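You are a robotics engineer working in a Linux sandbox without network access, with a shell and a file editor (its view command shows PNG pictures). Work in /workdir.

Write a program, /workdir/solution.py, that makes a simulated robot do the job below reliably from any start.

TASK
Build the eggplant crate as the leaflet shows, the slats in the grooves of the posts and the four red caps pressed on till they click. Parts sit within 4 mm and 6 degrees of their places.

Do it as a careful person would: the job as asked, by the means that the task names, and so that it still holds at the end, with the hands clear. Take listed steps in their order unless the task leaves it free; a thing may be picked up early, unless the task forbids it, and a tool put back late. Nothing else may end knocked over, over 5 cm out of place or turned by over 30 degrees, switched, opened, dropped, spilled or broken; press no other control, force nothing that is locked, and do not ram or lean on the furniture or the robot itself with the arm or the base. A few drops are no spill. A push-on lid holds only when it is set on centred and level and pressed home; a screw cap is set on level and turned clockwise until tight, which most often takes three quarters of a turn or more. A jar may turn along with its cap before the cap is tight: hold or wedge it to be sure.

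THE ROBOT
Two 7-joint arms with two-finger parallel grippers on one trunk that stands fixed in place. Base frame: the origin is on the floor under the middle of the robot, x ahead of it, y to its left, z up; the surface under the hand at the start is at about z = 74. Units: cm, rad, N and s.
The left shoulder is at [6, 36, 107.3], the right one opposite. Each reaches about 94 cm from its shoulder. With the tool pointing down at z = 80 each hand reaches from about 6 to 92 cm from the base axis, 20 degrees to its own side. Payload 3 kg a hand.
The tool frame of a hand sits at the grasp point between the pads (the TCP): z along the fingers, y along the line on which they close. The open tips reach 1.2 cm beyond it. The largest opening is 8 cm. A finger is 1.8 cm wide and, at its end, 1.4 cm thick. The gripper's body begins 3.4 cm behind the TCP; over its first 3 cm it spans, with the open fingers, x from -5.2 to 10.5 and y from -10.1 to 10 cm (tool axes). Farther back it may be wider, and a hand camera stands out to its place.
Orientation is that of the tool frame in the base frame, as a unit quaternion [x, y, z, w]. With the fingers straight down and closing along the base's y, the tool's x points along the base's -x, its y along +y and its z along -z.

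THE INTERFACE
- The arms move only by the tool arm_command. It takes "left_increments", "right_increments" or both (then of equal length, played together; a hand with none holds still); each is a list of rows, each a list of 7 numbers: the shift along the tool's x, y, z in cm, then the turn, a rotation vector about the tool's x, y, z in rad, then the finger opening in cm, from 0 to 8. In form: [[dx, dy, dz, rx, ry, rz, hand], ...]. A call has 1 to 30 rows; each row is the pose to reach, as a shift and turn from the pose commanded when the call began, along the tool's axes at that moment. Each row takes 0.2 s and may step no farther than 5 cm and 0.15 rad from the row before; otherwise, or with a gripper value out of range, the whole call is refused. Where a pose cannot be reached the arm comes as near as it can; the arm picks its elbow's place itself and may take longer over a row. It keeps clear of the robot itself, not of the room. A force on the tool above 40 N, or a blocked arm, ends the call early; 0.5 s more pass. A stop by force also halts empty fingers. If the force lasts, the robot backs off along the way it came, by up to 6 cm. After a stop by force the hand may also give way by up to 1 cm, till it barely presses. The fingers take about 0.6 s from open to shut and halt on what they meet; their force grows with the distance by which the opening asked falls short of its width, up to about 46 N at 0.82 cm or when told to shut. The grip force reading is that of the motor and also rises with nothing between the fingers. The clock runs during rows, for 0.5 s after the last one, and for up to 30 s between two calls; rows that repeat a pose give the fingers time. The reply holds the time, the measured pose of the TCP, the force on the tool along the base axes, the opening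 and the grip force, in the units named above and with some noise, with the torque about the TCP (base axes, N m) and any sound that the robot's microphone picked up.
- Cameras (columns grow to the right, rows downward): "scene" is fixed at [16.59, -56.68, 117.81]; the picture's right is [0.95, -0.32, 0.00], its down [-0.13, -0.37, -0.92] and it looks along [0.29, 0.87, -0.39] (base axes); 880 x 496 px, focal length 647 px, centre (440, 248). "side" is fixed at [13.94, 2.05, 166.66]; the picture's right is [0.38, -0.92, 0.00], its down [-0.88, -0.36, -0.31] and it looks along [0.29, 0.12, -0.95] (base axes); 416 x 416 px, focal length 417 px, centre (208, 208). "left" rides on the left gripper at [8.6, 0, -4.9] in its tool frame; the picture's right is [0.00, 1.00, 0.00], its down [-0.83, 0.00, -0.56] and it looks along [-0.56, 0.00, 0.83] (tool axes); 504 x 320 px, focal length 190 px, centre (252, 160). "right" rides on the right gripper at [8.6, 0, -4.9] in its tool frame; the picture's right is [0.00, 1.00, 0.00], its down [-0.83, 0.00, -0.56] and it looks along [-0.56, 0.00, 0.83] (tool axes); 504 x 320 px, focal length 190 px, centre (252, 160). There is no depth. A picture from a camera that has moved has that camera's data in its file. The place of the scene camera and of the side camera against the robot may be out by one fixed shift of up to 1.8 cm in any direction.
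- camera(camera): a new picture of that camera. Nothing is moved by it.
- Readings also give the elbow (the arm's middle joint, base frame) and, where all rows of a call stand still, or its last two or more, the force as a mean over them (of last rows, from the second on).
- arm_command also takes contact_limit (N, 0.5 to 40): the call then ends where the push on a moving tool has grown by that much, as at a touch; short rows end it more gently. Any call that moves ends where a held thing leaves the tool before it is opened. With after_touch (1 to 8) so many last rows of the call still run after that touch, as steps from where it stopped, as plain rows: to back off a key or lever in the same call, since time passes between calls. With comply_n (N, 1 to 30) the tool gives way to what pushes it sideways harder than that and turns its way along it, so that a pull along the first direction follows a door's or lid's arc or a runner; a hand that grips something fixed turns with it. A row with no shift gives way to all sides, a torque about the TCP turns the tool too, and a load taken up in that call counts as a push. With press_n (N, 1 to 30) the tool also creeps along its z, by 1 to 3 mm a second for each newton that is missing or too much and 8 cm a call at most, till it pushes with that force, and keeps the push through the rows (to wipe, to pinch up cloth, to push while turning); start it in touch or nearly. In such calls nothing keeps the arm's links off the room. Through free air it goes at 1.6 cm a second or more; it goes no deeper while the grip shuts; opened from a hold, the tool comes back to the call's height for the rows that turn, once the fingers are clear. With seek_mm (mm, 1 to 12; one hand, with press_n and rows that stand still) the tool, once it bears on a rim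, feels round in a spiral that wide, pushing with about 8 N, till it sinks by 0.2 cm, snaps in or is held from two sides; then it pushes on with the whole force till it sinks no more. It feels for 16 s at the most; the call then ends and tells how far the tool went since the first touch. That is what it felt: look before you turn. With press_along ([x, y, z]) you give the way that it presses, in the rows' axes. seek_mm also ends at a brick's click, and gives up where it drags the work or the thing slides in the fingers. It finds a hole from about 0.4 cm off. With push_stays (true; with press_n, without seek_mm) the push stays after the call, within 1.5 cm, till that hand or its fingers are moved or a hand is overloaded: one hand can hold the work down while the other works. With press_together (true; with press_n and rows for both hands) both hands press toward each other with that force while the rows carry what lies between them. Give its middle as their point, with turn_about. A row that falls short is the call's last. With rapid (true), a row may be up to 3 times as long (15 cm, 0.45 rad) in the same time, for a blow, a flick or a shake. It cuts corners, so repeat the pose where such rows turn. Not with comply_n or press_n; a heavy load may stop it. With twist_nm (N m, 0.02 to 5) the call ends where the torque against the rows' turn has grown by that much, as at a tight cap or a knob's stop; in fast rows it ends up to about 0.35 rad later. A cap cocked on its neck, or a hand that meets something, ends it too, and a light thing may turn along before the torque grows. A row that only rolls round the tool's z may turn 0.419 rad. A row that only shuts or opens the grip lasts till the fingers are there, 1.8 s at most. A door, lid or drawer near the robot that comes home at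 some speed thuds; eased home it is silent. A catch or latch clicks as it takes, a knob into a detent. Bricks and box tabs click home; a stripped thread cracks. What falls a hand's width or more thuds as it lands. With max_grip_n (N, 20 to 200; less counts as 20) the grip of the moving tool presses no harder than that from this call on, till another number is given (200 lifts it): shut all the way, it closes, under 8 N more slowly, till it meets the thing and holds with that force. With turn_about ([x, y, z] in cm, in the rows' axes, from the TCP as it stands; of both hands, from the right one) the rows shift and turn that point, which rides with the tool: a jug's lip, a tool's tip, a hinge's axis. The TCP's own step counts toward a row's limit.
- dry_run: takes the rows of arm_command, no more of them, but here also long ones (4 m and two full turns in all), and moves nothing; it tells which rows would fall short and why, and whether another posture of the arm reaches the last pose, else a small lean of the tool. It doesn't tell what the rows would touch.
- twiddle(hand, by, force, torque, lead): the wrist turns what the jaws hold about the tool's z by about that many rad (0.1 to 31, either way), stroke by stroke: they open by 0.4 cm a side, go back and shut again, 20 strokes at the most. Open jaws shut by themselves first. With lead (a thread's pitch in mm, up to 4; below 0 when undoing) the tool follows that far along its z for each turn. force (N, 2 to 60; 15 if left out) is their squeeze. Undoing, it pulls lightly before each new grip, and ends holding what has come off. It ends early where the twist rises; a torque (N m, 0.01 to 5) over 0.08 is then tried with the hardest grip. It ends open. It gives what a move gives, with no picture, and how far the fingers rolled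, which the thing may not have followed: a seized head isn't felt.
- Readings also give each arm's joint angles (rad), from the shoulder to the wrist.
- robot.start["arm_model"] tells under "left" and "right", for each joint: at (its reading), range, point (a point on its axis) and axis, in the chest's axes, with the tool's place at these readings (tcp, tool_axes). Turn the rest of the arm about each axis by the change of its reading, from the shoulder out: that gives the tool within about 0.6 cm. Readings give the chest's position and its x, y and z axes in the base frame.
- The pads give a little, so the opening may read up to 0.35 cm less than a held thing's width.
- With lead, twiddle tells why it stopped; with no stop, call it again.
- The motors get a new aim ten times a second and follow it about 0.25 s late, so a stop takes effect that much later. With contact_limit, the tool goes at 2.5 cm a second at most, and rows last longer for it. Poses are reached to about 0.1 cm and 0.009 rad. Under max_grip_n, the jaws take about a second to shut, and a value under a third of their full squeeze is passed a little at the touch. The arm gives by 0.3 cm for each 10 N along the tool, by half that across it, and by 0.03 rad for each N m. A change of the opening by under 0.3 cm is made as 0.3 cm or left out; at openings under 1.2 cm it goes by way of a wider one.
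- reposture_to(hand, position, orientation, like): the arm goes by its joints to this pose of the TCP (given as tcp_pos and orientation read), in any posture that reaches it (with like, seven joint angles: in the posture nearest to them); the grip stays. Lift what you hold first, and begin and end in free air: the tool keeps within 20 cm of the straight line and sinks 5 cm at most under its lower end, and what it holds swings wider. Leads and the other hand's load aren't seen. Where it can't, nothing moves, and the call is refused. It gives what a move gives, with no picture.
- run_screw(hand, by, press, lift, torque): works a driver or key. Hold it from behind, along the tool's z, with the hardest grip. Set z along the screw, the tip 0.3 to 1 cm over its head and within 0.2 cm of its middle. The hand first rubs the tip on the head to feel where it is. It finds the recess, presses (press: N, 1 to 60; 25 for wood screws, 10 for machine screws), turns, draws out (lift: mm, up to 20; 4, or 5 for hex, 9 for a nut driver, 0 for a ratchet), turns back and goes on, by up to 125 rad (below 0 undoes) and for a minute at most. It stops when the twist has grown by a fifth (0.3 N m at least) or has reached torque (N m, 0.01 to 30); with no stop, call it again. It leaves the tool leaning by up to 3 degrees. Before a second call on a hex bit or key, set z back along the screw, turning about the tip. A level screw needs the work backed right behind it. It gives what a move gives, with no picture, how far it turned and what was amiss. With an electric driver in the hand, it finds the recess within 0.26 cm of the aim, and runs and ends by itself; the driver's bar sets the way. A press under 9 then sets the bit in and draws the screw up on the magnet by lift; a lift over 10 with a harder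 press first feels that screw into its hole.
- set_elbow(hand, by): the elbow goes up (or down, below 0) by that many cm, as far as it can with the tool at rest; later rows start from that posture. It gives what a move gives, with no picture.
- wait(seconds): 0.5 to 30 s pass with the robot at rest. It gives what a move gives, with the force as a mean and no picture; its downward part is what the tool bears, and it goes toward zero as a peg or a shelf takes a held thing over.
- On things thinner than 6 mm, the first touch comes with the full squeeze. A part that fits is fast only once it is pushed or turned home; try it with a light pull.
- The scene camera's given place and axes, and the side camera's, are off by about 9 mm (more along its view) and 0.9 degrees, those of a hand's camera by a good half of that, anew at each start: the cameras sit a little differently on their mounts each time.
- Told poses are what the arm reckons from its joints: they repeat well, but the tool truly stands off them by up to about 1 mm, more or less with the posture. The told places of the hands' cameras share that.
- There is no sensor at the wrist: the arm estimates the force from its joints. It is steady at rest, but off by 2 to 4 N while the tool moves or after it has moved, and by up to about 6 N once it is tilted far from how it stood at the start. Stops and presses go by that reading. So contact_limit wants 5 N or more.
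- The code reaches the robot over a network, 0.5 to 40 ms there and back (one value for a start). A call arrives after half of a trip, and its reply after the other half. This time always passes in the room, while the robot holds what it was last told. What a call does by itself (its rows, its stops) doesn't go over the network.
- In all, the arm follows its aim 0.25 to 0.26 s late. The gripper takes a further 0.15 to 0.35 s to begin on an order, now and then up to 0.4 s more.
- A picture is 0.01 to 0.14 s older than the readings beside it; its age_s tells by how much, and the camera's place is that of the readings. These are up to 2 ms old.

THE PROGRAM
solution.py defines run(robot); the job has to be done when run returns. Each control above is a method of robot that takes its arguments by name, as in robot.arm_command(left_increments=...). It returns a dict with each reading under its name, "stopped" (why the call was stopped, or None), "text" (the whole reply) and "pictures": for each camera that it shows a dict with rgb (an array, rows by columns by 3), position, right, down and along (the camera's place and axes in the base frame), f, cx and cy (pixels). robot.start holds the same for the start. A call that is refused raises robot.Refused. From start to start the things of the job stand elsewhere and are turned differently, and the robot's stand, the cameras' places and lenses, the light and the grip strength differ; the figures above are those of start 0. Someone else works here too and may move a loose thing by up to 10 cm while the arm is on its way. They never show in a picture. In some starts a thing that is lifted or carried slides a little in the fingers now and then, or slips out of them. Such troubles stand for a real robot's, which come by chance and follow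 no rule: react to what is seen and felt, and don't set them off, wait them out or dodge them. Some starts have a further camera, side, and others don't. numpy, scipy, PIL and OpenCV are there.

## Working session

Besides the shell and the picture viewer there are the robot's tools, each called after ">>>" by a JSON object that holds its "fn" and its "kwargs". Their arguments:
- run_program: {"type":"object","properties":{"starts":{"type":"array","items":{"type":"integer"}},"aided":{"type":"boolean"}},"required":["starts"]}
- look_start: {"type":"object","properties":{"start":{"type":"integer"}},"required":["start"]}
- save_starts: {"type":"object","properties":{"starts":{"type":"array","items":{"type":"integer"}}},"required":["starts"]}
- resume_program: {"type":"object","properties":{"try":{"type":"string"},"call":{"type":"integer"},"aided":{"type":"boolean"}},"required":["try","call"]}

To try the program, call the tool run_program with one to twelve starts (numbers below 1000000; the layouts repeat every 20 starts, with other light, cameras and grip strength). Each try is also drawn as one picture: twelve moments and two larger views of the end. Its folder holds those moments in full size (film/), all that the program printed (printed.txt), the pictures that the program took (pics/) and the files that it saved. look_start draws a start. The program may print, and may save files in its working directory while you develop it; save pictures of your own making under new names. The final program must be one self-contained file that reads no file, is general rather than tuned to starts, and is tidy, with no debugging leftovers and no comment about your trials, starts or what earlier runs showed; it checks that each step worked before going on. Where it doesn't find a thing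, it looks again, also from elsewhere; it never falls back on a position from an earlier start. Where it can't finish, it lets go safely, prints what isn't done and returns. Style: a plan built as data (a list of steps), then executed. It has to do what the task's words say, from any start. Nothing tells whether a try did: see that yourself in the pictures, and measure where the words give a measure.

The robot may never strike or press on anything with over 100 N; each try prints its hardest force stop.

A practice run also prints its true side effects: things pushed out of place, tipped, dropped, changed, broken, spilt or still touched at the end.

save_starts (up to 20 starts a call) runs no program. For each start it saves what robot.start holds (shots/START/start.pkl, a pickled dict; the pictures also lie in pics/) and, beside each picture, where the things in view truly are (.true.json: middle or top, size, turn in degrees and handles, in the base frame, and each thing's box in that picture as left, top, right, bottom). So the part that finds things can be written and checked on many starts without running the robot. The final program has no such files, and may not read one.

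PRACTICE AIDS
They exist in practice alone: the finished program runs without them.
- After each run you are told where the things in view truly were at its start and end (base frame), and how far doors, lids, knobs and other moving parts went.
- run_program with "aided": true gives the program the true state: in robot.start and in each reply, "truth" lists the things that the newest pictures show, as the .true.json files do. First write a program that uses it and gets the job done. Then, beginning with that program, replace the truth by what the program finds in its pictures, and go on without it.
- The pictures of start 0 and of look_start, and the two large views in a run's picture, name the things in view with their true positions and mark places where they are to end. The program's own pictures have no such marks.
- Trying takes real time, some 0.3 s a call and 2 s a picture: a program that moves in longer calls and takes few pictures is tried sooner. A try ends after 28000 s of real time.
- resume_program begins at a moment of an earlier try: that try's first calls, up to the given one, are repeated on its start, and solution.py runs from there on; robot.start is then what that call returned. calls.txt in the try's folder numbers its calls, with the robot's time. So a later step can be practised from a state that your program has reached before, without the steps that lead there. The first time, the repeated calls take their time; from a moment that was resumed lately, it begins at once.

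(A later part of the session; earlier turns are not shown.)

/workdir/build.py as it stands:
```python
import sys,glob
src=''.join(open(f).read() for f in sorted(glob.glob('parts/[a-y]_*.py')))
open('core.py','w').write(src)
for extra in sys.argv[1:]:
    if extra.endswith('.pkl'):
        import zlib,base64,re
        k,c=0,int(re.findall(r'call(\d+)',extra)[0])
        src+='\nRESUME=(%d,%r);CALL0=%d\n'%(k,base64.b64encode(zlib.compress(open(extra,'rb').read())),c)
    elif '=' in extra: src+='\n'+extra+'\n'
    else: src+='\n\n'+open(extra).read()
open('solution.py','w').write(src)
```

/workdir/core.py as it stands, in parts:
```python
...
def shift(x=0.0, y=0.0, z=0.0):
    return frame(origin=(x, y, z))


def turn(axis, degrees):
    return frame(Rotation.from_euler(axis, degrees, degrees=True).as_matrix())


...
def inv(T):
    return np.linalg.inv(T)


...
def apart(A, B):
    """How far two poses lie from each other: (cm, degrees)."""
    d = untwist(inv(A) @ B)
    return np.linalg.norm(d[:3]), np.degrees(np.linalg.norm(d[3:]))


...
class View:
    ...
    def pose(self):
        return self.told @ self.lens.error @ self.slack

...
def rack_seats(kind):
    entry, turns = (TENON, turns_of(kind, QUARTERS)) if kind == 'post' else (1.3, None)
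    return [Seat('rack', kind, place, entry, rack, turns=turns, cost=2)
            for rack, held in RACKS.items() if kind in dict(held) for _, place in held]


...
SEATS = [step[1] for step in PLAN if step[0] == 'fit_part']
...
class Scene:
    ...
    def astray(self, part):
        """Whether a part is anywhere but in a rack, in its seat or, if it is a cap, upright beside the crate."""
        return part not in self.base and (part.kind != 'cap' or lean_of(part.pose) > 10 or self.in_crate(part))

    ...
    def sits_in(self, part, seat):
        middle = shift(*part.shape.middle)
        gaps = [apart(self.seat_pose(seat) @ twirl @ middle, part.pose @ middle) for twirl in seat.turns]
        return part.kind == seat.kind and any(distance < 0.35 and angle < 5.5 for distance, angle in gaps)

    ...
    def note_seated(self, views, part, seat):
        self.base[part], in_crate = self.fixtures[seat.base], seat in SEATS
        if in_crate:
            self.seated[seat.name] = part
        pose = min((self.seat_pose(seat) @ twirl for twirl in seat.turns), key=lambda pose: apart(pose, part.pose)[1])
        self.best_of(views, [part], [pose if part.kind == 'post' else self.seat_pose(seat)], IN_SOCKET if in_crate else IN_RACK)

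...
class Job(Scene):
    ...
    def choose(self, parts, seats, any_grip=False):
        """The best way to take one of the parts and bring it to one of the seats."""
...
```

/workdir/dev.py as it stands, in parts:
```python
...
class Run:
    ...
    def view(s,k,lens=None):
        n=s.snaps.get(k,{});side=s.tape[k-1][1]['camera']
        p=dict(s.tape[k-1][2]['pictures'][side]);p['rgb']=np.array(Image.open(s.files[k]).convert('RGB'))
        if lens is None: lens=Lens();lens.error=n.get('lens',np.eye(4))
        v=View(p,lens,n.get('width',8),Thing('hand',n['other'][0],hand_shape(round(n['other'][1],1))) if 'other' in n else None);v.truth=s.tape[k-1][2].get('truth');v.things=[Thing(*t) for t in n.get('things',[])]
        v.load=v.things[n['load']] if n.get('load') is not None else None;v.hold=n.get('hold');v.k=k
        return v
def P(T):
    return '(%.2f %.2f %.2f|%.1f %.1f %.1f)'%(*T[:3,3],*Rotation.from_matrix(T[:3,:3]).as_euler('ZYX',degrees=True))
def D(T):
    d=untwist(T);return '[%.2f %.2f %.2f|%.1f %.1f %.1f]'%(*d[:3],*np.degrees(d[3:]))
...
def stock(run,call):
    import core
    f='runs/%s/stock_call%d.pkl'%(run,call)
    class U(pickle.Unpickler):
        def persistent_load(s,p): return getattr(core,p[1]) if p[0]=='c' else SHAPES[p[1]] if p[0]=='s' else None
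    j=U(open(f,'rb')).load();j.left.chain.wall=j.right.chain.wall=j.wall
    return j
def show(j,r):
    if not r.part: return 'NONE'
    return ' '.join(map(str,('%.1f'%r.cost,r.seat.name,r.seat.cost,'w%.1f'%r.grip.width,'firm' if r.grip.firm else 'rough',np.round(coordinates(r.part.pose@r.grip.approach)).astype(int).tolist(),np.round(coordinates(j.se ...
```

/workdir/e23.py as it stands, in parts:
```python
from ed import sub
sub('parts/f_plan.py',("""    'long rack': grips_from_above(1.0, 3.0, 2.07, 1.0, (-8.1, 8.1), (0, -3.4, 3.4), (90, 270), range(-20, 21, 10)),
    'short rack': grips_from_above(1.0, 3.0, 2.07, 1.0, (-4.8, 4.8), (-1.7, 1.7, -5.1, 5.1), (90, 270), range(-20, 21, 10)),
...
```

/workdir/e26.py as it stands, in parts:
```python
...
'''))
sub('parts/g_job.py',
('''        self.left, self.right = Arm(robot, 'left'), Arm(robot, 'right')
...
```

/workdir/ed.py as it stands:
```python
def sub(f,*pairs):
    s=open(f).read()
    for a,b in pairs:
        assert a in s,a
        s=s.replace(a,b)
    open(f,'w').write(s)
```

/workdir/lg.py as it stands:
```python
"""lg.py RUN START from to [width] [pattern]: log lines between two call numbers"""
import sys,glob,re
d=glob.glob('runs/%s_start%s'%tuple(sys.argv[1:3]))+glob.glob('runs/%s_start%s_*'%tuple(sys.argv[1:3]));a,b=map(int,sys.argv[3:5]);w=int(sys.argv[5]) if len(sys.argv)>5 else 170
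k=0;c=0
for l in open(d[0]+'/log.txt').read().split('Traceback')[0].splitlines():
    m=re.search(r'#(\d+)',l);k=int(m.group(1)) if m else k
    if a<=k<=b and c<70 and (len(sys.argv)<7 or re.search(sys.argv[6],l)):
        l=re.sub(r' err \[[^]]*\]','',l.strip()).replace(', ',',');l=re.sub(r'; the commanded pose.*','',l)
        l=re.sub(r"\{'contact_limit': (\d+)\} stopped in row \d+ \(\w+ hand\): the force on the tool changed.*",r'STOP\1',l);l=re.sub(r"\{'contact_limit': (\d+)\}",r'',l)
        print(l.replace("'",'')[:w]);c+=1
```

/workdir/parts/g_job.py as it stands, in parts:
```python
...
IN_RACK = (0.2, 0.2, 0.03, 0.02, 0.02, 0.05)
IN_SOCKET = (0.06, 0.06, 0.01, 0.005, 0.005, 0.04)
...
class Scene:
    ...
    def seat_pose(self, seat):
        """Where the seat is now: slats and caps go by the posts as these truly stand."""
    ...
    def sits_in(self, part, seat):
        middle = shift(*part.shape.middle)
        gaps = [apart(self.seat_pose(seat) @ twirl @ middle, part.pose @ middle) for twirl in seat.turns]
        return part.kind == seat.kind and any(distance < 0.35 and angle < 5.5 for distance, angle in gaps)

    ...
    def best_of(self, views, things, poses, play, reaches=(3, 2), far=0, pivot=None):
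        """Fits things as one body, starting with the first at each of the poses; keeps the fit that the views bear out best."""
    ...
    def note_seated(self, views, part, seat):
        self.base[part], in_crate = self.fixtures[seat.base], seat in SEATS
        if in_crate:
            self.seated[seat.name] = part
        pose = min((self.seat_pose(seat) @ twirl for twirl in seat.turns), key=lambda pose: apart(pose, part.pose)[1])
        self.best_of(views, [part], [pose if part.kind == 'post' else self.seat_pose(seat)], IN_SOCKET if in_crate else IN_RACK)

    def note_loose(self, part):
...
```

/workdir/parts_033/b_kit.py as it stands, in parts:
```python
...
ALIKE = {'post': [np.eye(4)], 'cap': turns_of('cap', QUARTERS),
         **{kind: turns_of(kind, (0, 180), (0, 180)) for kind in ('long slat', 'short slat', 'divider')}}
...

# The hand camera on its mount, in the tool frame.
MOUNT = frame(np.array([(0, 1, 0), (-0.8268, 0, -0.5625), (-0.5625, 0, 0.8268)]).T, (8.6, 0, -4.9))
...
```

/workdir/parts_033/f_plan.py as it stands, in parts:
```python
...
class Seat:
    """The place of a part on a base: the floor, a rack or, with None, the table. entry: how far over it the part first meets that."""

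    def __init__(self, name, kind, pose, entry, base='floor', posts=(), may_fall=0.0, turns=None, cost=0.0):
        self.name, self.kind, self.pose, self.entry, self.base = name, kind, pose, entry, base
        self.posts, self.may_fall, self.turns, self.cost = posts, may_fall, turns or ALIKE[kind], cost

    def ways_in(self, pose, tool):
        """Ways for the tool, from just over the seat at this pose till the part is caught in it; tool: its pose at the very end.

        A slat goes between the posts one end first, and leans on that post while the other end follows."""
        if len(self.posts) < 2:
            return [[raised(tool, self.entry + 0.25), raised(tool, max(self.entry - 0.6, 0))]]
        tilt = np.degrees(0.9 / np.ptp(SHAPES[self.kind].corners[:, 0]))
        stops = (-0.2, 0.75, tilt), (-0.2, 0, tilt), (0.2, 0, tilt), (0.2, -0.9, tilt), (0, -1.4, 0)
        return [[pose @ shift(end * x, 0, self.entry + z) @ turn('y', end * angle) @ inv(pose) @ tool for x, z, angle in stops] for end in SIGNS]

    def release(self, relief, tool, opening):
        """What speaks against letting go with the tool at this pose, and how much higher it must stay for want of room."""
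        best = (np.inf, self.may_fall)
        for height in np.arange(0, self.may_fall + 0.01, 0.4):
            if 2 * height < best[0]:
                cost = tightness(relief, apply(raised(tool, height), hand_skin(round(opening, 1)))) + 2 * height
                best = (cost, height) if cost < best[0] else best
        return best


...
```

```bash
cd /workdir && python lg.py 033 136 252 275 220 2>&1 | head -50; grep -n camera runs/033_start136/calls.txt | awk -F: '$1>175 && $1<270' | cut -c1-60 | head -40
```

```text
#252 l (58.51 -4.16 87.71|180.0 25.1 0.0) w 7.99 F [0.05,-0.31,1.85] ey 30
best short slat (61.03 -3.82 79.18|33.3 0.1 169.0) d [0.03 0.03 0.03|0.6 -0.2 -0.0] 0.92
best short slat (61.03 -3.83 79.17|33.3 0.1 169.0) d [-0.00 -0.00 0.01|-0.0 -0.0 -0.0] 0.92
NOTE stock: missing [] astray [(short slat,[59.4,-1.3,77.0],169),(short slat,[61.3,-4.2,77.0],169)]
== fit_part (short slat,1,0) #253 t 915
NOTE   choose 13.8 right hand w0.7  shallow short slat (61.03 -3.83 79.17|33.3 0.1 169.0) at [65,-2,80,-139,0,0] put [46,11,101,-90,1,-30] open 2.9 5.0s
#255 l (65.03 -1.68 84.78|-138.5 -0.1 -0.0) w 2.86 F [0.73,0.18,-0.7] ey 30
best short slat (61.04 -3.83 79.17|33.4 0.1 168.8) d [-0.00 0.01 -0.00|-0.2 0.0 -0.1] 0.94
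#257 l (65.03 -1.84 79.47|-138.7 0.2 1.1) w 2.86 F [-0.58,-1.22,6.1] ey 30 
#258 l (65.00 -1.88 79.49|-138.7 0.3 0.8) w 0.63 F [-0.34,-0.71,5.73] ey 30
#259 l (64.96 -1.78 81.70|-138.6 0.0 0.3) w 0.63 F [-0.25,-0.27,0.69] ey 30
truth #260 OFF short slat [59.1,-3.0,77.0] d[-0.3,-1.7,-0.0] tilt 11; LOAD d[-0.13,0.06,0.07] tilt 1/178.8; OFF divider [65.7,-10.4,78.9] d[0.5,-0.3,0.0] tilt 0
best short rack (61.40 -4.69 74.11|33.7 0.0 -0.0) d [-0.15 -0.15 0.13|-0.1 0.0 0.4] 0.41
#261 l (65.03 -1.88 79.49|-138.6 -0.1 0.8) w 0.63 F [0.1,-0.25,3.83] ey 30 
#262 l (65.02 -1.85 79.51|-138.6 0.0 0.6) w 1.83 F [0.77,-0.93,4.41] ey 30
#263 l (64.95 -1.78 85.27|-138.5 0.1 0.1) w 1.83 F [0.93,-0.74,0.55] ey 31
!! Trouble in fit_part the short slat is jammed
== recover #263 t 940
== take_stock #263 t 940
#264 l (64.97 -1.80 91.23|-138.5 0.1 0.1) w 1.83 F [0.42,0.69,0.59] ey 31
#266 l (61.91 -1.81 93.46|0.0 10.2 0.2) w 7.99 F [0.29,-0.7,-0.51] ey 27
truth #267 OFF short slat [63.8,-7.5,77.0] d[0.5,-0.2,0.0] tilt 0
#269 l (64.94 -1.73 93.71|65.2 20.1 0.0) w 7.99 F [0.2,-0.38,0.17] ey 28
#272 l (62.67 2.16 93.07|-60.0 5.0 0.0) w 7.99 F [0.09,-1.17,0.49] ey 30
#275 l (66.51 0.88 93.41|-119.9 9.9 -0.1) w 7.99 F [-0.26,-0.13,0.35] ey 29
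179:179 370.6 s camera
187:187 385.5 s camera
188:188 385.7 s camera
194:194 400.9 s camera
195:195 401.1 s camera
199:199 408.6 s camera
203:203 413.7 s camera
206:206 417.8 s camera
209:209 423.4 s camera
212:212 427.1 s camera
215:215 431.1 s camera
219:219 439.3 s camera
222:222 442.2 s camera
225:225 475.7 s camera
228:228 479.8 s camera
231:231 485.5 s camera
234:234 489.2 s camera
237:237 493.4 s camera
241:241 502.1 s camera
244:244 506.2 s camera
247:247 512.0 s camera
250:250 515.7 s camera
253:253 519.9 s camera
256:256 527.9 s camera
260:260 535.5 s camera
267:267 550.5 s camera
```

```bash
cd /workdir && python t59.py runs/033_start136 179,187,188,199,203,209 2>&1 | tail -3; cat t59.py
```

```text
    s.d=d=(glob.glob('runs/'+d)+glob.glob('runs/'+d+'*'))[0];s.start,s.tape=pickle.load(open(d+'/tape.pkl','rb'))
          ~~~~~~~~~~~~~~~~~~~~~~~~~~~~~~~~~~~~~~~~~~~~~~~^^^
IndexError: list index out of range
import sys
from dev import *
r=Run(sys.argv[1]);ims=[]
for k in map(int,sys.argv[2].split(',')):
    v=r.view(k)
    crop=eval(sys.argv[3]) if len(sys.argv)>3 else None
    z=2 if crop is None else 3
    im=overlay(v,v.things if len(sys.argv)>4 else [],z,crop)
    cv2.putText(im,str(k),(5,20),0,0.7,(255,255,0),2)
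    ims.append(im)
save(tile(ims,2))
```

```bash
cd /workdir && python t59.py 033_start136 179,187,188,199,203,209 2>&1 | tail -3
```

```text
(no output)
```

View /workdir/v/a.png

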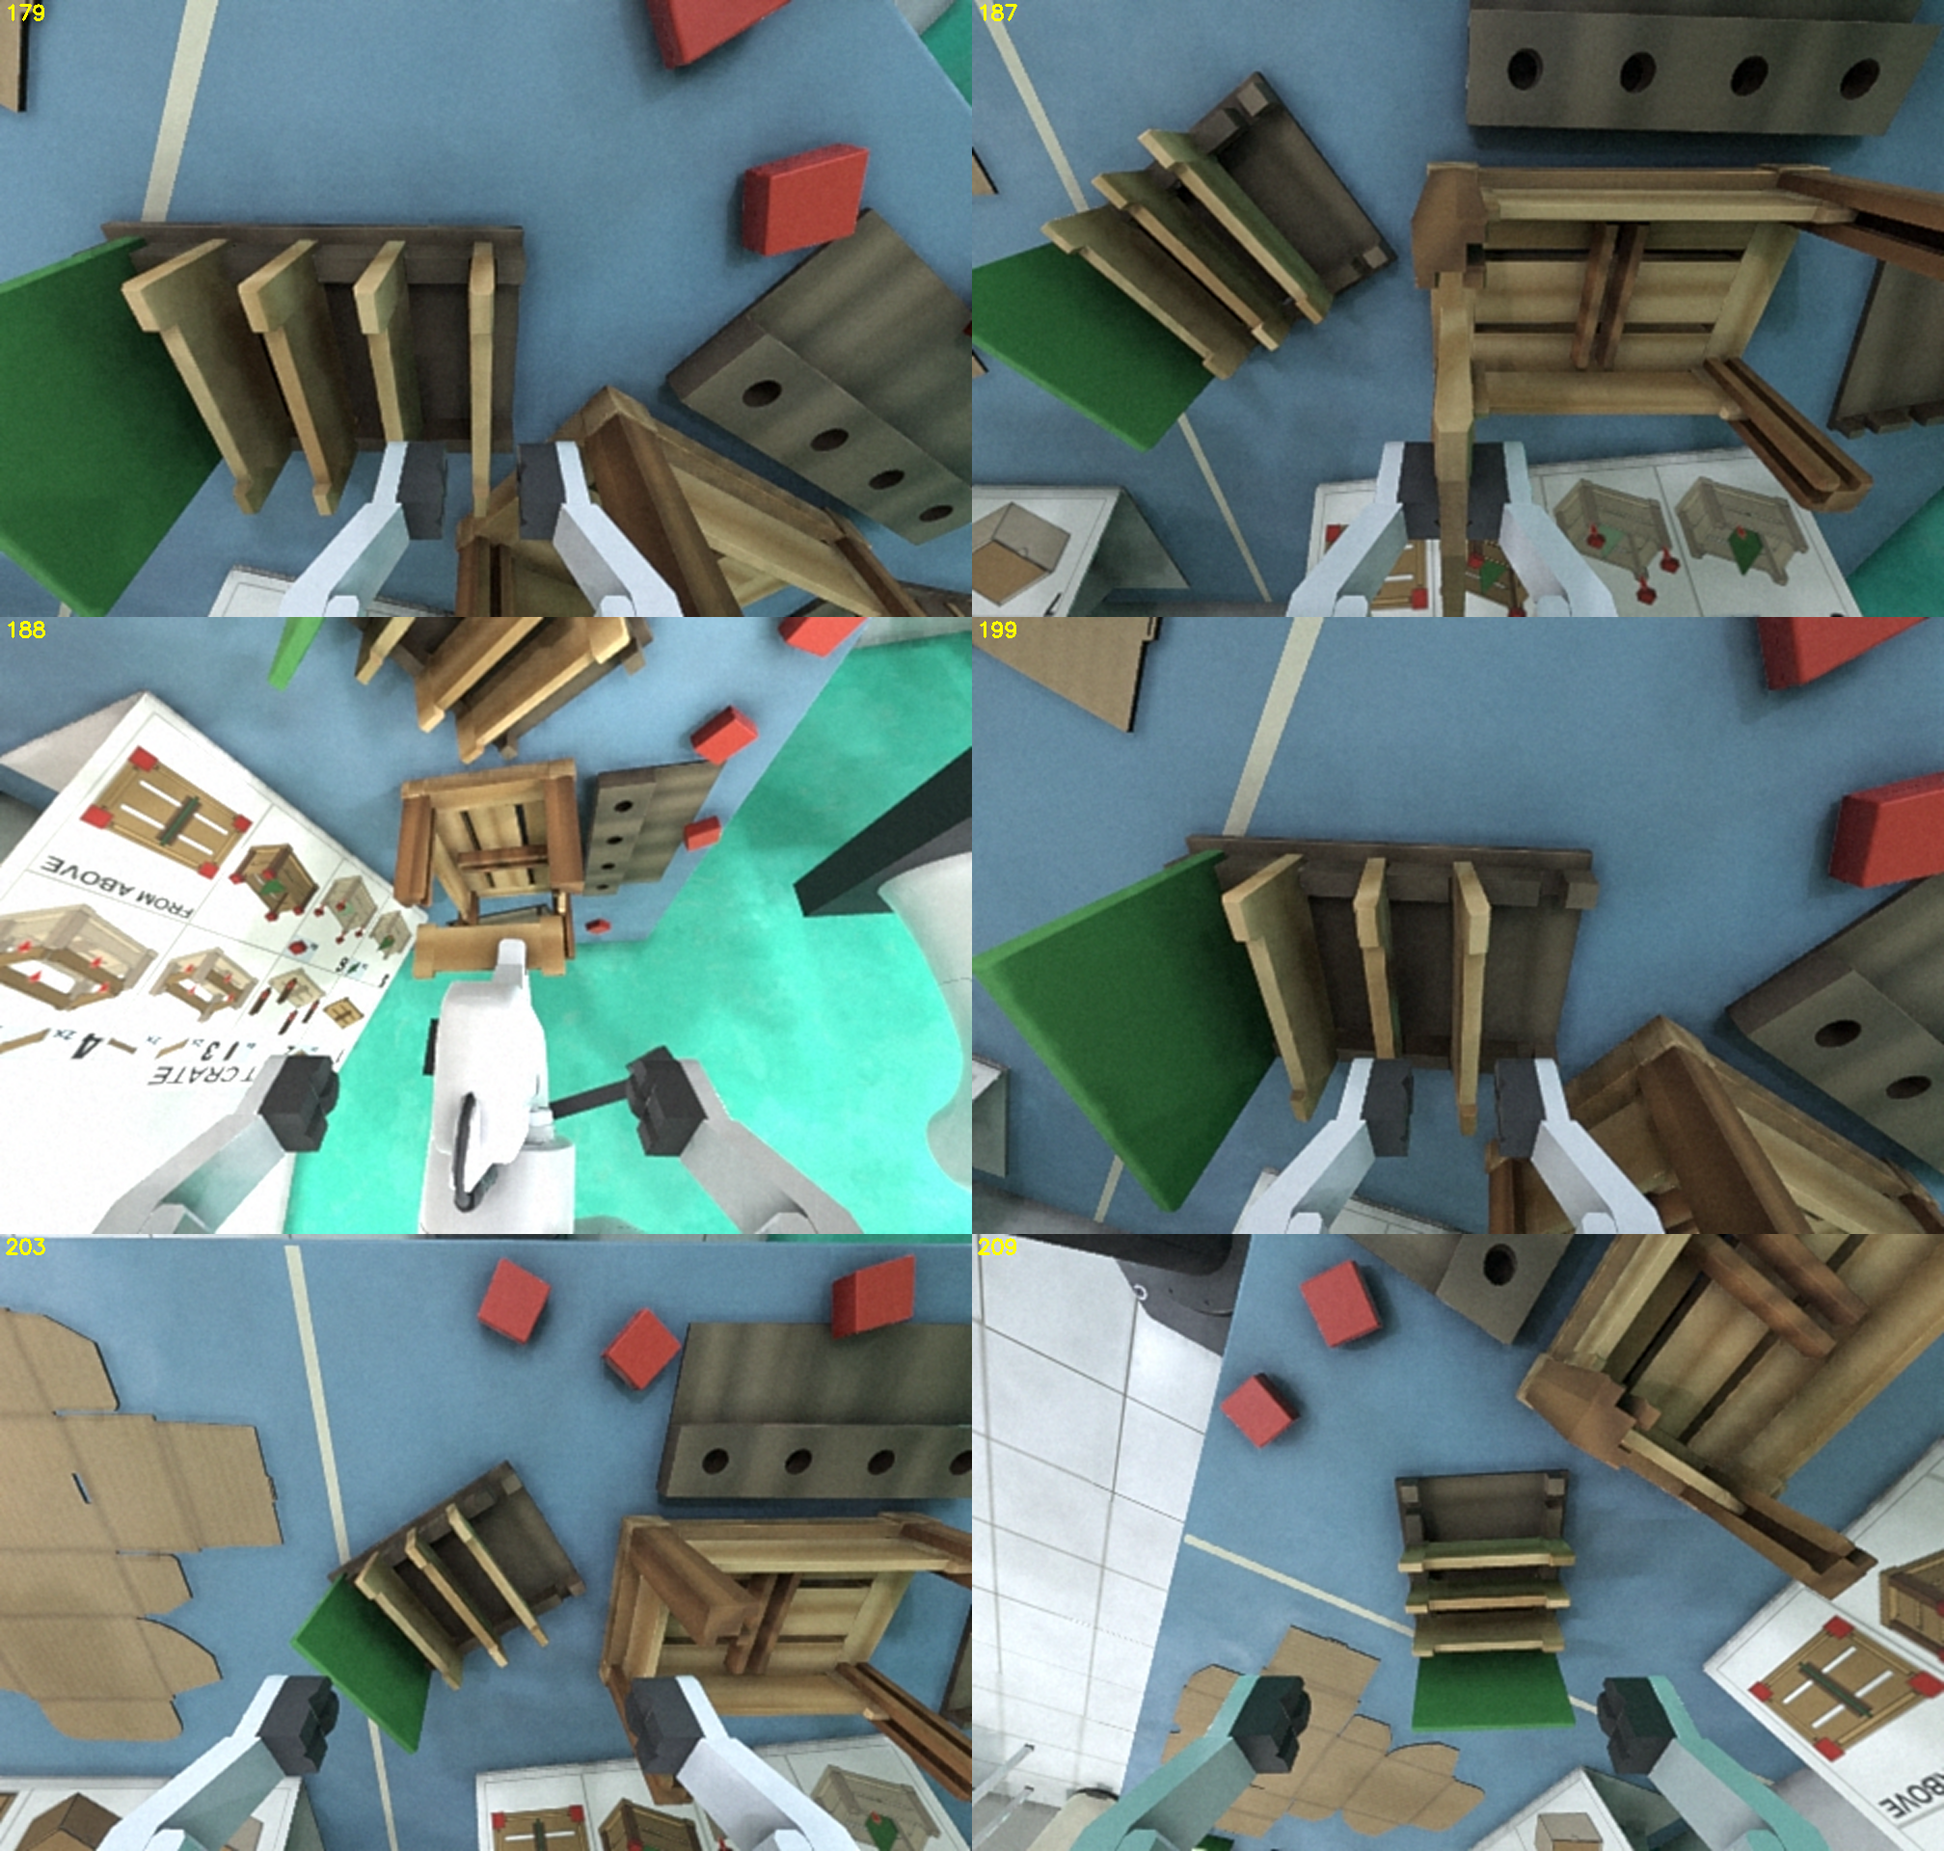

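```bash
cd /workdir && cat ed.py t48.py; cat > /tmp/e1.py <<'E'
import sys;sys.path.insert(0,'/workdir')
from ed import sub
sub('parts/f_plan.py',
('''    """The place of a part on a base: the floor, a rack or, with None, the table. entry: how far over it the part first meets that."""
''','''    """The place of a part on a base: the floor, a rack or, with None, the table. entry: how far over it the part first meets that."""
'''),
('''        self.posts, self.may_fall, self.turns, self.cost = posts, may_fall, turns or ALIKE[kind], cost
''','''        self.posts, self.may_fall, self.turns, self.cost = posts, may_fall, turns or ALIKE[kind], cost
        self.stances = [np.eye(4)] + TIPPED * (base in ('long rack', 'short rack'))
'''))
sub('parts/b_kit.py',
('''# The hand camera on its mount''','''# How a slat stands that has tipped against either side of its slot.
TIPPED = [shift(z=1.0) @ turn('x', lean) @ shift(z=-0.92) for lean in (-11, 11)]

# The hand camera on its mount'''))
sub('parts/g_job.py',
('''        gaps = [apart(self.seat_pose(seat) @ twirl @ middle, part.pose @ middle) for twirl in seat.turns]
''','''        gaps = [apart(self.seat_pose(seat) @ stance @ twirl @ middle, part.pose @ middle) for stance in seat.stances for twirl in seat.turns]
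'''),
('''        self.best_of(views, [part], [pose if part.kind == 'post' else self.seat_pose(seat)], IN_SOCKET if in_crate else IN_RACK)
''','''        poses = [pose] if part.kind == 'post' else [self.seat_pose(seat) @ stance for stance in seat.stances]
        self.best_of(views, [part], poses, IN_SOCKET if in_crate else IN_RACK)
'''))
E
python /tmp/e1.py 2>&1 | tail -5; python build.py; cat dev.py | head -60
```

```text
def sub(f,*pairs):
    s=open(f).read()
    for a,b in pairs:
        assert a in s,a
        s=s.replace(a,b)
    open(f,'w').write(s)
from dev import *
import sys
j=stock(sys.argv[1],int(sys.argv[2]));j.edge=getattr(j,'edge',44);j.homes={j.fixtures[k]:j.fixtures[k].pose for k in('long rack','short rack')};j.misses=[];j.unsure=False
class Stop(Exception): pass
def travel(goal,*a,**k): print('travel',np.round(coordinates(goal),1)); raise Stop
j.left.travel=travel;j.right.retrace=lambda:None
for p in j.parts:
    if j.astray(p) and (p.kind!='cap' or lean_of(p.pose)>20):
        print(p.kind,P(p.pose));t=time.time()
        print(show(j,j.choose([p],j.spare_seats(p),True)),'%.1f'%(time.time()-t))
        for name,f in (('drag',lambda:j.drag(p,0.5)),('unbuild',lambda:j.unbuild(p)),('pull',lambda:j.pull_away(p)),('drag0',lambda:j.drag(p,0)),('asis',lambda:j.drag(p,0,False))):
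            t=time.time()
            try: print(name,f(),end=' ')
            except Stop:
                tb=sys.exc_info()[2]
                while tb:
                    L=tb.tb_frame.f_locals;fn=tb.tb_frame.f_code.co_name
                    if fn=='drag': print(name,[T[:2,3].round(1).tolist() for T in L['way']],end=' ')
                    if fn=='slide': print(name,L['thing'].kind,D(inv(L['thing'].pose)@L['goal']),end=' ')
                    tb=tb.tb_next
            print('%.1fs'%(time.time()-t))
from core import *
import pickle,glob,time
def overlay(view, things, zoom=3, crop=None, scenery=None):
    im = cv2.resize(view.rgb, None, fx=zoom, fy=zoom, interpolation=cv2.INTER_CUBIC).clip(0, 255).astype(np.uint8)
    for t in things:
        e=Edges(view,t,scenery or things)
        for p, oo in zip(e.pixels, e.outline):
            u = ((p + 0.5) * zoom - 0.5) * 16
            cv2.circle(im, (int(u[0]), int(u[1])), 10, (255, 0, 255) if oo else (0, 255, 255), -1, cv2.LINE_AA, 4)
    if crop is not None:
        x0,y0,x1,y1=[int(c*zoom) for c in crop]; im=im[max(y0,0):y1,max(x0,0):x1]
    return im
def save(im,name='v/a.png'): cv2.imwrite(name, np.clip(im,0,255).astype(np.uint8)[..., ::-1])
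def tile(ims,cols):
    h=max(i.shape[0] for i in ims);w=max(i.shape[1] for i in ims)
    ims=[np.pad(i,((0,h-i.shape[0]),(0,w-i.shape[1]),(0,0))) for i in ims]
    ims+=[ims[0]*0]*(-len(ims)%cols)
    return np.vstack([np.hstack(ims[k:k+cols]) for k in range(0,len(ims),cols)])
def edge_report(views,things,scenery,minn=15,key=None):
    acc={}
    for v in views:
      for t in things:
        m=Edges(v,t,scenery).search(3)
        if len(m.index)<3: continue
        M=inv(v.pose)@t.pose;p=t.shape.points[m.index];q=apply(M,p);n=m.normals
        b=(v.focal/q[:,2:]*np.c_[n,-(n*q[:,:2]).sum(1)/q[:,2]])@M[:3,:3]
        for e in np.unique(t.shape.edge[m.index]):
            s=t.shape.edge[m.index]==e
            A=acc.setdefault((t.kind,e),[t.shape,[],[],[]]);A[1].append(b[s]);A[2].append(m.offset[s]);A[3].append(m.weight[s])
    for (kind,e),(sh,b,r,w) in acc.items():
        b,r,w=np.vstack(b),np.concatenate(r),np.concatenate(w)
        if w.sum()<minn: continue
        x=np.zeros(3)
        for c in (2,1,0.6,0.6,0.6):
            ww=w/(1+((r-b@x)/c)**2)**2
            H=b.T@(b*ww[:,None]);x=np.linalg.solve(H+np.eye(3)*30,b.T@(ww*r))
        sd=np.sqrt(np.diag(np.linalg.inv(H+np.eye(3)*30)))
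        P=sh.points[sh.edge==e];mid=P.mean(0);ax=np.argmax(abs(sh.tangents[sh.edge==e][0]))
        if key and not key(mid,ax,x): continue
        print(kind,' '.join('%s=%.2f%+.2f%s'%('xyz'[a],mid[a],x[a],'?' if sd[a]>0.03 else '') if a!=ax else '(%.1f)'%mid[a] for a in range(3)),'n',int(w.sum()))

import json
from PIL import Image
import os
class Run:
    def __init__(s,d):
        s.d=d=(glob.glob('runs/'+d)+glob.glob('runs/'+d+'*'))[0];s.start,s.tape=pickle.load(open(d+'/tape.pkl','rb'))
        s.snaps=pickle.load(open(d+'/snaps.pkl','rb')) if os.path.exists(d+'/snaps.pkl') else {}
        files=sorted((f for f in glob.glob(d+'/pics/*.png') if not os.path.basename(f).startswith('000_')),key=lambda f:int(os.path.basename(f).split('_')[0]))
        s.calls=[k+1 for k,t in enumerate(s.tape) if t[0]=='camera'];s.files=dict(zip(s.calls,files[-len(s.calls):]))
    def view(s,k,lens=None):
        n=s.snaps.get(k,{});side=s.tape[k-1][1]['camera']
        p=dict(s.tape[k-1][2]['pictures'][side]);p['rgb']=np.array(Image.open(s.files[k]).convert('RGB'))
        if lens is None: lens=Lens();lens.error=n.get('lens',np.eye(4))
        v=View(p,lens,n.get('width',8),Thing('hand',n['other'][0],hand_shape(round(n['other'][1],1))) if 'other' in n else None);v.truth=s.tape[k-1][2].get('truth');v.things=[Thing(*t) for t in n.get('things',[])]
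        v.load=v.things[n['load']] if n.get('load') is not None else None;v.hold=n.get('hold');v.k=k
        return v
def P(T):
    return '(%.2f %.2f %.2f|%.1f %.1f %.1f)'%(*T[:3,3],*Rotation.from_matrix(T[:3,:3]).as_euler('ZYX',degrees=True))
def D(T):
```

```bash
cd /workdir && sed -n 60,100p dev.py; cat > t86.py <<'E'
from dev import *
r=Run('033_start136');j=stock('033_start136',253);j.misses=[]
views=[r.view(k) for k in (241,244,247,250,253)]
for p in [p for p in j.parts if j.astray(p)]:
    for s in rack_seats(p.kind):
        m=shift(*p.shape.middle)
        print(np.round(min(apart(j.seat_pose(s)@st@tw@m,p.pose@m) for st in s.stances for tw in s.turns),2),end=' ')
        if j.sits_in(p,s): j.note_seated(views,p,s);print('seated',P(p.pose),D(inv(j.seat_pose(s))@p.pose))
seat=SEATS[7]
parts=[p for p in j.parts if p.kind=='short slat' and p not in j.seated.values()]
for p in parts: print(P(p.pose),show(j,j.choose([p],[seat])))
j.parts.remove(parts[-2] if parts[-2].pose[1,3]>parts[-1].pose[1,3] else parts[-1])
for p in [p for p in parts if p in j.parts]: print(P(p.pose),show(j,j.choose([p],[seat])))
E
python t86.py 2>&1 | tail -20
```

```text
def D(T):
    d=untwist(T);return '[%.2f %.2f %.2f|%.1f %.1f %.1f]'%(*d[:3],*np.degrees(d[3:]))
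class _Rob:
    def __init__(s,start): s.start=start
def state(run,step):
    import core
    f=glob.glob('runs/%s/state_%02d_*'%(run,step))[0]
    class U(pickle.Unpickler):
        def persistent_load(s,p): return getattr(core,p[1]) if p[0]=='c' else SHAPES[p[1]] if p[0]=='s' else None
    return U(open(f,'rb')).load()
def stock(run,call):
    import core
    f='runs/%s/stock_call%d.pkl'%(run,call)
    class U(pickle.Unpickler):
        def persistent_load(s,p): return getattr(core,p[1]) if p[0]=='c' else SHAPES[p[1]] if p[0]=='s' else None
    j=U(open(f,'rb')).load();j.left.chain.wall=j.right.chain.wall=j.wall
    return j
def show(j,r):
    if not r.part: return 'NONE'
    return ' '.join(map(str,('%.1f'%r.cost,r.seat.name,r.seat.cost,'w%.1f'%r.grip.width,'firm' if r.grip.firm else 'rough',np.round(coordinates(r.part.pose@r.grip.approach)).astype(int).tolist(),np.round(coordinates(j.seat_pose(r.seat)@r.twirl@r.grip.tool)).astype(int).tolist())))
[  2.8  158.03] [0.12 0.1 ] seated (59.62 -1.70 74.85|33.2 0.0 -11.1) [0.01 -0.07 0.07|-11.1 0.0 -0.1]
[  3.52 179.97] [  6.92 179.97] [ 10.32 179.97] [ 6.19 22.04] [ 2.8  22.04] [0.12 0.09] seated (61.49 -4.53 74.85|33.3 0.1 -11.0) [0.01 -0.06 0.08|-11.1 0.1 -0.0]
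[  3.51 179.93] [  6.91 179.93] (63.33 -7.34 74.77|33.4 0.0 -0.4) NONE
(59.62 -1.70 74.85|33.2 0.0 -11.1) 4.6 ('short slat', 1, 0) 0.0 w0.7 firm [58, -2, 78, 33, -12, -2] [61, 28, 79, 1, 0, 5]
(61.49 -4.53 74.85|33.3 0.1 -11.0) NONE
(63.33 -7.34 74.77|33.4 0.0 -0.4) NONE
(61.49 -4.53 74.85|33.3 0.1 -11.0) 6.3 ('short slat', 1, 0) 0.0 w0.7 firm [59, -5, 78, 33, -16, -4] [61, 28, 79, 1, 0, 5]
```

```bash
cd /workdir && ls runs/033_start136/ | grep state | tail -3; python build.py hooks.py runs/033_start136/$(ls runs/033_start136 | grep 'state.*call195') 2>&1 | tail -3; tail -c 300 solution.py | cut -c1-100
```

```text
state_10_call693.pkl
state_11_call821.pkl
state_20_call1249.pkl
MWe+7NUaQVadO2PIqUVf9TK/E/RQpXoX05jFl9Mgj4Df3kGfcF88Xx3/zTi8J9XGC90PZmZqblZpAUFqjUxsjFyioxAm1CaajGJD
```

>>> {"fn": "resume_program", "kwargs": {"try": "033_start136", "call": 195, "aided": true}}

```text
start 136: the program ran to its end; ended at 1978 s after 1054 calls; force stops 0; side effects: none; picture: runs/034_start136/film.png
truly, at the start (base frame, cm): crate floor middle [63.3, 18.9, 75.6], turned -89.0 degrees; corner post middle [51.5, 28.8, 80.1], turned -90.0 degrees; corner post middle [51.5, 23.4, 80.1], turned 0.0 degrees; corner post middle [51.5, 18.0, 80.1], turned -90.0 degrees; corner post middle [51.5, 12.6, 80.1], turned -180.0 degrees; long slat middle [64.5, 50.6, 77.0], turned 16.0 degrees; short slat middle [57.6, 1.2, 77.0], turned 34.0 degrees; long slat middle [65.5, 47.4, 77.0], turned 16.0 degrees; short slat middle [59.5, -1.6, 77.0], turned 34.0 degrees; long slat middle [66.4, 44.1, 77.0], turned 16.0 degrees; short slat middle [61.3, -4.4, 77.0], turned 34.0 degrees; long slat middle [67.4, 40.8, 77.0], turned 16.0 degrees; short slat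 middle [63.2, -7.3, 77.0], turned 34.0 degrees; divider middle [65.1, -10.1, 78.9], turned 34.0 degrees; corner cap middle [50.2, 46.6, 74.8], turned 43.0 degrees; corner cap middle [45.1, 6.9, 74.8], turned 51.0 degrees
truly, at the end (base frame, cm): crate floor middle [63.6, 18.9, 75.6], turned -89.0 degrees; corner post middle [57.2, 28.3, 80.0], turned -88.0 degrees; corner post middle [57.6, 9.3, 80.0], turned 2.0 degrees; corner post middle [69.6, 28.6, 80.0], turned -179.0 degrees; corner post middle [70.0, 9.5, 80.0], turned 91.0 degrees; long slat middle [57.4, 18.7, 82.4], turned -89.0 degrees; short slat middle [63.9, 9.4, 78.0], turned 1.0 degrees; long slat middle [69.8, 19.1, 82.4], turned -89.0 degrees; short slat middle [63.5, 28.5, 78.0], turned 1.0 degrees; long slat middle [57.4, 18.7, 78.0], turned -89.0 degrees; short slat middle [63.9, 9.4, 82.4], turned 1.0 degrees; long slat middle [69.9, 19.1, 78.0], turned -89.0 degrees; short slat middle [63.5, 28.5, 82.4], turned 1.0 degrees; divider middle [63.5, 18.9, 79.9], turned 1.0 degrees; corner cap middle [57.6, 9.3, 85.6], turned 1.0 degrees; corner cap middle [57.2, 28.3, 85.6], turned 92.0 degrees
Mishap: the short slat is not where it was
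Mishap: the short rack is not where it was
Mishap: the divider is not where it was
Mishap: the divider is jammed
time 2163
```

```bash
cd /workdir; python lg.py 034 136 0 2000 200 'NOTE|Trouble|^==|choose|thud|OFF' 2>&1 | head -70
```

```text
== fit_part (short slat,1,0) #0 t 299
choose 4.9 (short slat,1,0) w0.7   short slat (59.49 -1.56 74.78|33.6 -0.1 0.1) at [58,-2,78,33,-7,1] put [61,28,79,1,0,5] open 2.2 1.7s
!! Trouble in fit_part the short slat is not where it was
== recover #4 t 304
== take_stock #4 t 304
NOTE stock: missing [] astray []
== fit_part (short slat,1,0) #58 t 403
choose 8.6 (short slat,1,0) w0.7   short slat (59.60 -1.70 74.84|33.3 0.0 -10.9) at [57,-3,78,32,-15,2] put [60,28,79,1,0,10] open 1.9 3.0s
== shift_divider  (short slat,1,0)  #58 t 406
choose 10.7 (short slat,1,0) w0.7   short slat (63.36 -7.35 74.77|33.4 0.0 -0.4) at [65,-6,78,33,-9,12] put [66,29,79,1,0,15] open 1.9 1.3s
choose 8.6 (short slat,1,0) w0.7   short slat (59.60 -1.70 74.84|33.3 0.0 -10.9) at [57,-3,78,32,-15,2] put [60,28,79,1,0,10] open 1.9 1.9s
choose 14.4 (short slat,1,0) w0.7   short slat (61.50 -4.55 74.85|33.3 0.0 -11.1) at [63,-3,78,-148,-16,14] put [65,29,79,-179,-1,20] open 2.2 0.6s
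choose 11.0 (short slat,1,0) w0.7   short slat (63.36 -7.35 74.77|33.4 0.0 -0.4) at [61,-9,78,-147,8,-13] put [66,29,79,1,0,15] open 1.9 1.4s
choose 8.6 (short slat,1,0) w0.7   short slat (59.60 -1.70 74.84|33.3 0.0 -10.9) at [57,-3,78,32,-15,2] put [60,28,79,1,0,10] open 1.9 1.9s
choose 13.5 (short slat,1,0) w0.7   short slat (61.50 -4.55 74.85|33.3 0.0 -11.1) at [59,-6,78,-146,0,-12] put [66,29,79,1,0,10] open 2.2 0.7s
== slide divider  #58 t 414
== shift_rack short rack  #58 t 414
== slide short rack  #58 t 414
== fit_part (long slat,-1,1) #106 t 500
choose 2.4 (long slat,-1,1) w0.7   long slat (65.40 47.50 74.81|-163.4 -0.1 0.1) at [63,47,78,17,0,0] put [70,21,83,-89,0,0] open 1.9 0.2s
== fit_part (long slat,1,1) #126 t 552
choose: none []
== shift_divider  (long slat,1,1)  #126 t 553
== shift_rack long rack  #126 t 553
== slide long rack  #126 t 553
choose 1.1 (long slat,1,1) w0.7   long slat (64.53 46.80 74.74|-163.6 0.2 0.1) at [63,46,78,16,-1,5] put [57,21,84,-89,5,0] open 1.9 0.1s
== fit_part (short slat,-1,1) #161 t 621
choose 3.5 (short slat,-1,1) w0.7   short slat (61.46 -4.56 74.84|33.5 0.0 -11.1) at [59,-5,78,33,-16,-5] put [61,9,84,1,0,5] open 2.2 1.1s
truth #173 LOAD d[-0.05,-0.07,0.08] tilt 1/0.6; OFF short slat [63.9,-5.4,76.6] d[0.6,2.0,-0.4] tilt 10; OFF divider [64.0,-6.5,78.3] d[-1.2,3.7,-0.5] tilt 51
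== fit_part (short slat,1,1) #181 t 665
choose: none []
== shift_divider  (short slat,1,1)  #181 t 665
choose 3.1 (short slat,1,1) w0.7   short slat (63.31 -7.37 74.76|33.8 0.1 -0.4) at [66,-6,78,34,-6,8] put [66,29,84,1,0,10] open 1.9 0.5s
choose 3.1 (short slat,1,1) w0.7   short slat (63.31 -7.37 74.76|33.8 0.1 -0.4) at [62,-8,78,-146,14,-21] put [65,29,84,1,-1,25] open 1.9 0.5s
== slide divider  #181 t 666
!! Trouble in slide the short rack is not where it was
!! Trouble in shift_divider the short rack is not where it was
!! Trouble in fit_part the short rack is not where it was
== recover #185 t 687
== take_stock #185 t 687
NOTE stock: missing [short slat] astray [(divider,[64.0,-6.5,78.3],129)]
== fit_part (short slat,1,1) #271 t 975
NOTE   choose 10.2 right hand w0.7 rough  divider (61.67 -4.32 80.87|-139.7 8.0 -129.1) at [62,-5,81,39,0,0] put [45,7,102,-88,9,-30] open 3.9 3.7s
== hand_over right hand  #303 t 1016
truth #307 OFF short slat [59.5,-0.8,76.6] d[-4.1,-10.4,-1.4] tilt 3; LOAD d[0.25,-0.04,0.5] tilt 30/150.4
NOTE   choose 10.6 table w0.7   divider (47.06 6.60 103.26|90.0 -0.1 -179.9) at [47,7,102,-90,0,0] put [70,-4,81,-90,0,0] open 2.0 0.8s
!! Trouble in fit_part the divider is not where it was
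== recover #318 t 1049
== take_stock #318 t 1049
NOTE stock: missing [] astray [(divider,[47.1,6.6,99.2],180),(short slat,[59.4,-0.8,76.5],177)]
== fit_part (short slat,1,1) #697 t 1548
NOTE   choose 12.2 table w0.7   divider (47.06 6.60 103.26|90.0 -0.1 -179.9) at [47,11,102,-90,-20,0] put [74,0,81,-90,-20,0] open 2.0 2.2s
#709 l (47.13 10.93 102.08|-90.2 -19.9 0.5) w 1.9 F [0.36,0.5,1.0] ey 37  heard: thud
!! Trouble in fit_part the divider is jammed
== recover #710 t 1581
== take_stock #710 t 1581
truth #714 OFF divider [47.7,38.2,79.7] d[0.5,31.6,-19.5] tilt 90
NOTE stock: missing [] astray [(short slat,[59.5,-1.0,76.6],177),(divider,[47.7,38.3,79.6],90)]
== fit_part (short slat,1,1) #761 t 1670
NOTE   choose 6.5 rack w0.7   divider (47.97 42.35 79.65|169.7 89.9 -96.1) at [48,38,84,-94,-20,1] put [49,-1,79,-139,46,-53] open 2.0 2.6s
== take_stock #780 t 1706
NOTE stock: missing [] astray [(short slat,[59.5,-1.0,76.6],177)]
NOTE   choose 12.1 right hand w0.7 rough shallow short slat (59.56 -0.92 78.81|-146.2 -3.0 -179.4) at [56,-3,80,34,0,0] put [46,11,102,-91,-3,-30] open 2.0 0.8s
== hand_over right hand  #856 t 1783
NOTE   choose 2.4 (short slat,1,1) w0.7   short slat (47.11 6.56 101.32|89.8 -0.3 -179.8) at [47,9,99,-90,20,0] put [61,29,82,1,0,20] open 2.0 0.7s
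== take_stock #895 t 1884
NOTE stock: missing [] astray []
== fit_part (divider,) #915 t 1907
choose 0.2 (divider,) w0.7   divider (52.37 1.62 74.76|40.8 0.1 0.0) at [52,2,82,41,-3,4] put [63,19,83,1,0,5] open 2.4 0.0s
== restore_racks #933 t 1946
```

```bash
cd /workdir && python lg.py 034 136 161 174 200 2>&1 | head -24; python lg.py 034 136 303 319 200 2>&1 | head -34;  python lg.py 034 136 697 711 200 2>&1 | tail -16; grep camera runs/034_start136/calls.txt | awk '$1>355 && $1<372' | head
```

```text
fit #161 floor 10 v1 (63.35 18.95 73.98|91.0 0.0 0.1) d [-0.00 0.00 0.00|-0.0 -0.0 0.0] sup 0.80 953 lens [0.15 -0.22 0.05|0.1 -0.4 -0.4]
best long slat (57.08 18.86 80.17|90.9 -0.2 0.6) d [0.02 0.07 -0.01|0.5 -0.2 -0.1] 0.86
best long slat (57.12 18.84 80.18|90.9 0.0 0.1) d [0.00 0.02 -0.00|-0.0 -0.0 -0.1] 0.87
== fit_part (short slat,-1,1) #161 t 621
choose 3.5 (short slat,-1,1) w0.7   short slat (61.46 -4.56 74.84|33.5 0.0 -11.1) at [59,-5,78,33,-16,-5] put [61,9,84,1,0,5] open 2.2 1.1s
#162 r (42.00 -42.09 105.96|49.7 -10.0 0.0) w 7.99 F [0.63,-0.49,-0.27] ey -62
#164 l (58.90 -5.16 82.97|32.3 5.1 -16.2) w 2.2 F [1.05,0.06,0.02] ey 20
fit #165 short rack 4 v1 (61.40 -4.52 73.96|33.8 0.0 0.0) d [-0.03 0.01 0.00|0.0 0.0 0.3] sup 0.89 1609
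best short slat (61.41 -4.61 74.84|33.5 -0.2 -11.1) d [-0.03 -0.02 0.00|-0.1 -0.2 -0.3] 0.90
#166 l (58.75 -5.30 78.10|32.3 5.1 -16.2) w 2.2 F [0.76,0.53,1.41] ey 19 
#167 l (58.75 -5.20 78.27|32.0 4.6 -15.7) w 0.67 F [0.58,-0.33,2.52] ey 19
#168 l (58.77 -5.27 80.62|31.8 4.7 -16.3) w 0.64 F [1.18,0.04,-0.03] ey 20
#170 l (60.95 9.47 91.01|1.0 5.8 -0.3) w 0.63 F [-0.1,-0.29,-0.29] ey 26
#172 r (60.76 -6.60 99.26|79.4 -35.1 0.6) w 7.99 F [-0.69,-5.21,-0.23] ey -53
truth #173 LOAD d[-0.05,-0.07,0.08] tilt 1/0.6; OFF short slat [63.9,-5.4,76.6] d[0.6,2.0,-0.4] tilt 10; OFF divider [64.0,-6.5,78.3] d[-1.2,3.7,-0.5] tilt 51
fit #173 floor 11 v1 (63.36 18.97 73.99|91.1 0.0 0.1) d [0.02 -0.02 0.01|-0.0 -0.0 0.1] sup 0.94 2690
fit #174 floor 11 v1 (63.36 18.97 73.99|91.1 0.0 0.1) d [-0.00 0.00 0.00|0.0 -0.0 0.0] sup 0.87 1054 lens [0.13 -0.21 -0.08|0.1 -0.5 -0.5]
fit #174 post 1 v2 (69.78 9.62 75.78|90.2 -0.0 0.2) d [0.01 -0.00 -0.00|-0.0 0.0 -0.2] sup 0.89 212
fit #174 post 1 v2 (57.34 9.35 75.80|1.6 0.2 0.0) d [0.00 -0.01 0.00|0.0 0.1 0.4] sup 0.97 389
best short slat (63.52 9.46 87.55|1.0 0.7 -0.2) d [-0.02 -0.00 -0.03|0.0 0.2 -0.1] 0.83
#303 l (62.32 -5.07 83.24|38.6 -0.2 -0.1) w 0.62 F [0.91,-0.75,-0.22] ey 21
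== hand_over right hand  #303 t 1016
#305 l (45.30 6.65 102.13|-85.5 7.6 30.0) w 0.62 F [-0.44,0.46,0.85] ey 34
#306 r (47.08 -10.06 99.11|0.4 60.0 90.5) w 7.99 F [-0.05,-3.64,-1.56] ey -65
truth #307 OFF short slat [59.5,-0.8,76.6] d[-4.1,-10.4,-1.4] tilt 3; LOAD d[0.25,-0.04,0.5] tilt 30/150.4
best divider (45.11 6.79 102.50|90.8 -1.5 150.6) d [0.00 -0.02 0.08|0.2 1.7 0.1] 0.81
#309 l (45.15 6.44 102.18|-86.3 6.1 30.8) w 0.62 F [-0.28,0.51,1.51] ey 34
#310 r (47.10 -2.02 99.13|0.6 60.0 90.5) w 2.59 F [0.3,-3.59,0.59] ey -60
#311 r (46.97 1.93 99.01|-0.3 60.1 89.8) w 2.59 F [-1.49,-5.28,-0.2] ey -57 
#312 r (46.96 1.92 99.01|-0.3 60.0 89.9) w 0.7 F [-1.43,-5.47,-0.11] ey -57
#313 l (45.16 6.44 102.18|-86.4 6.2 30.8) w 1.81 F [-0.27,0.04,1.63] ey 34
#314 l (43.59 6.52 107.75|-86.4 6.2 30.8) w 1.81 F [0.26,0.15,1.8] ey 36
#315 r (47.05 1.94 99.15|135.0 89.8 -135.0) w 0.7 F [0.86,-2.82,-1.44] ey -57
NOTE   choose 10.6 table w0.7   divider (47.06 6.60 103.26|90.0 -0.1 -179.9) at [47,7,102,-90,0,0] put [70,-4,81,-90,0,0] open 2.0 0.8s
#317 l (47.11 6.64 107.08|-90.1 -0.3 0.0) w 2.11 F [0.01,-0.72,-0.04] ey 34
best divider (47.10 6.58 103.26|90.0 -0.2 -179.8) d [-0.02 0.04 -0.00|0.0 0.1 -0.0] 0.61
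!! Trouble in fit_part the divider is not where it was
== recover #318 t 1049
== take_stock #318 t 1049
#319 l (47.11 6.65 107.08|-90.1 -0.3 0.0) w 2.11 F [-0.27,-0.72,-0.27] ey 34
best divider (47.15 6.59 103.25|89.7 -0.1 180.0) d [-0.01 0.09 0.01|-0.1 0.0 0.3] 0.82
#701 l (47.13 10.96 102.07|-90.2 -19.9 0.5) w 1.97 F [-0.45,0.35,1.24] ey 37 
#702 l (47.14 10.96 102.07|-90.1 -19.9 0.4) w 0.7 F [-0.18,0.31,1.09] ey 37
#703 r (47.07 1.94 99.13|71.6 89.8 161.5) w 2.6 F [1.99,-3.0,-0.12] ey -57
#704 r (47.04 -10.05 99.08|45.0 89.8 135.0) w 2.6 F [-0.26,-2.14,-0.24] ey -65
#705 r (41.98 -42.07 105.97|49.9 -10.1 0.4) w 7.95 F [-0.37,-0.4,-0.56] ey -61
#706 l (47.11 10.98 104.52|-90.2 -19.9 0.5) w 0.7 F [1.16,0.15,0.36] ey 37
truth #707 LOAD d[0.39,-0.06,0.4] tilt 4/179.6
best short rack (52.41 3.89 74.19|39.7 -1.1 -0.5) d [1.11 -1.00 0.24|-0.5 -1.2 0.2] 0.48
#708 l (47.13 10.93 102.08|-90.2 -19.9 0.5) w 0.7 F [0.35,0.46,0.72] ey 37 
#709 l (47.13 10.93 102.08|-90.2 -19.9 0.5) w 1.9 F [0.36,0.5,1.0] ey 37  heard: thud
#710 l (47.12 11.00 108.03|-90.2 -19.9 0.5) w 1.9 F [0.39,0.4,0.35] ey 38
!! Trouble in fit_part the divider is jammed
== recover #710 t 1581
== take_stock #710 t 1581
#711 l (47.12 11.00 108.03|-90.2 -19.9 0.5) w 1.9 F [0.48,0.32,0.07] ey 38
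356 701.0 s camera
360 712.0 s camera
368 727.4 s camera
369 727.8 s camera
```

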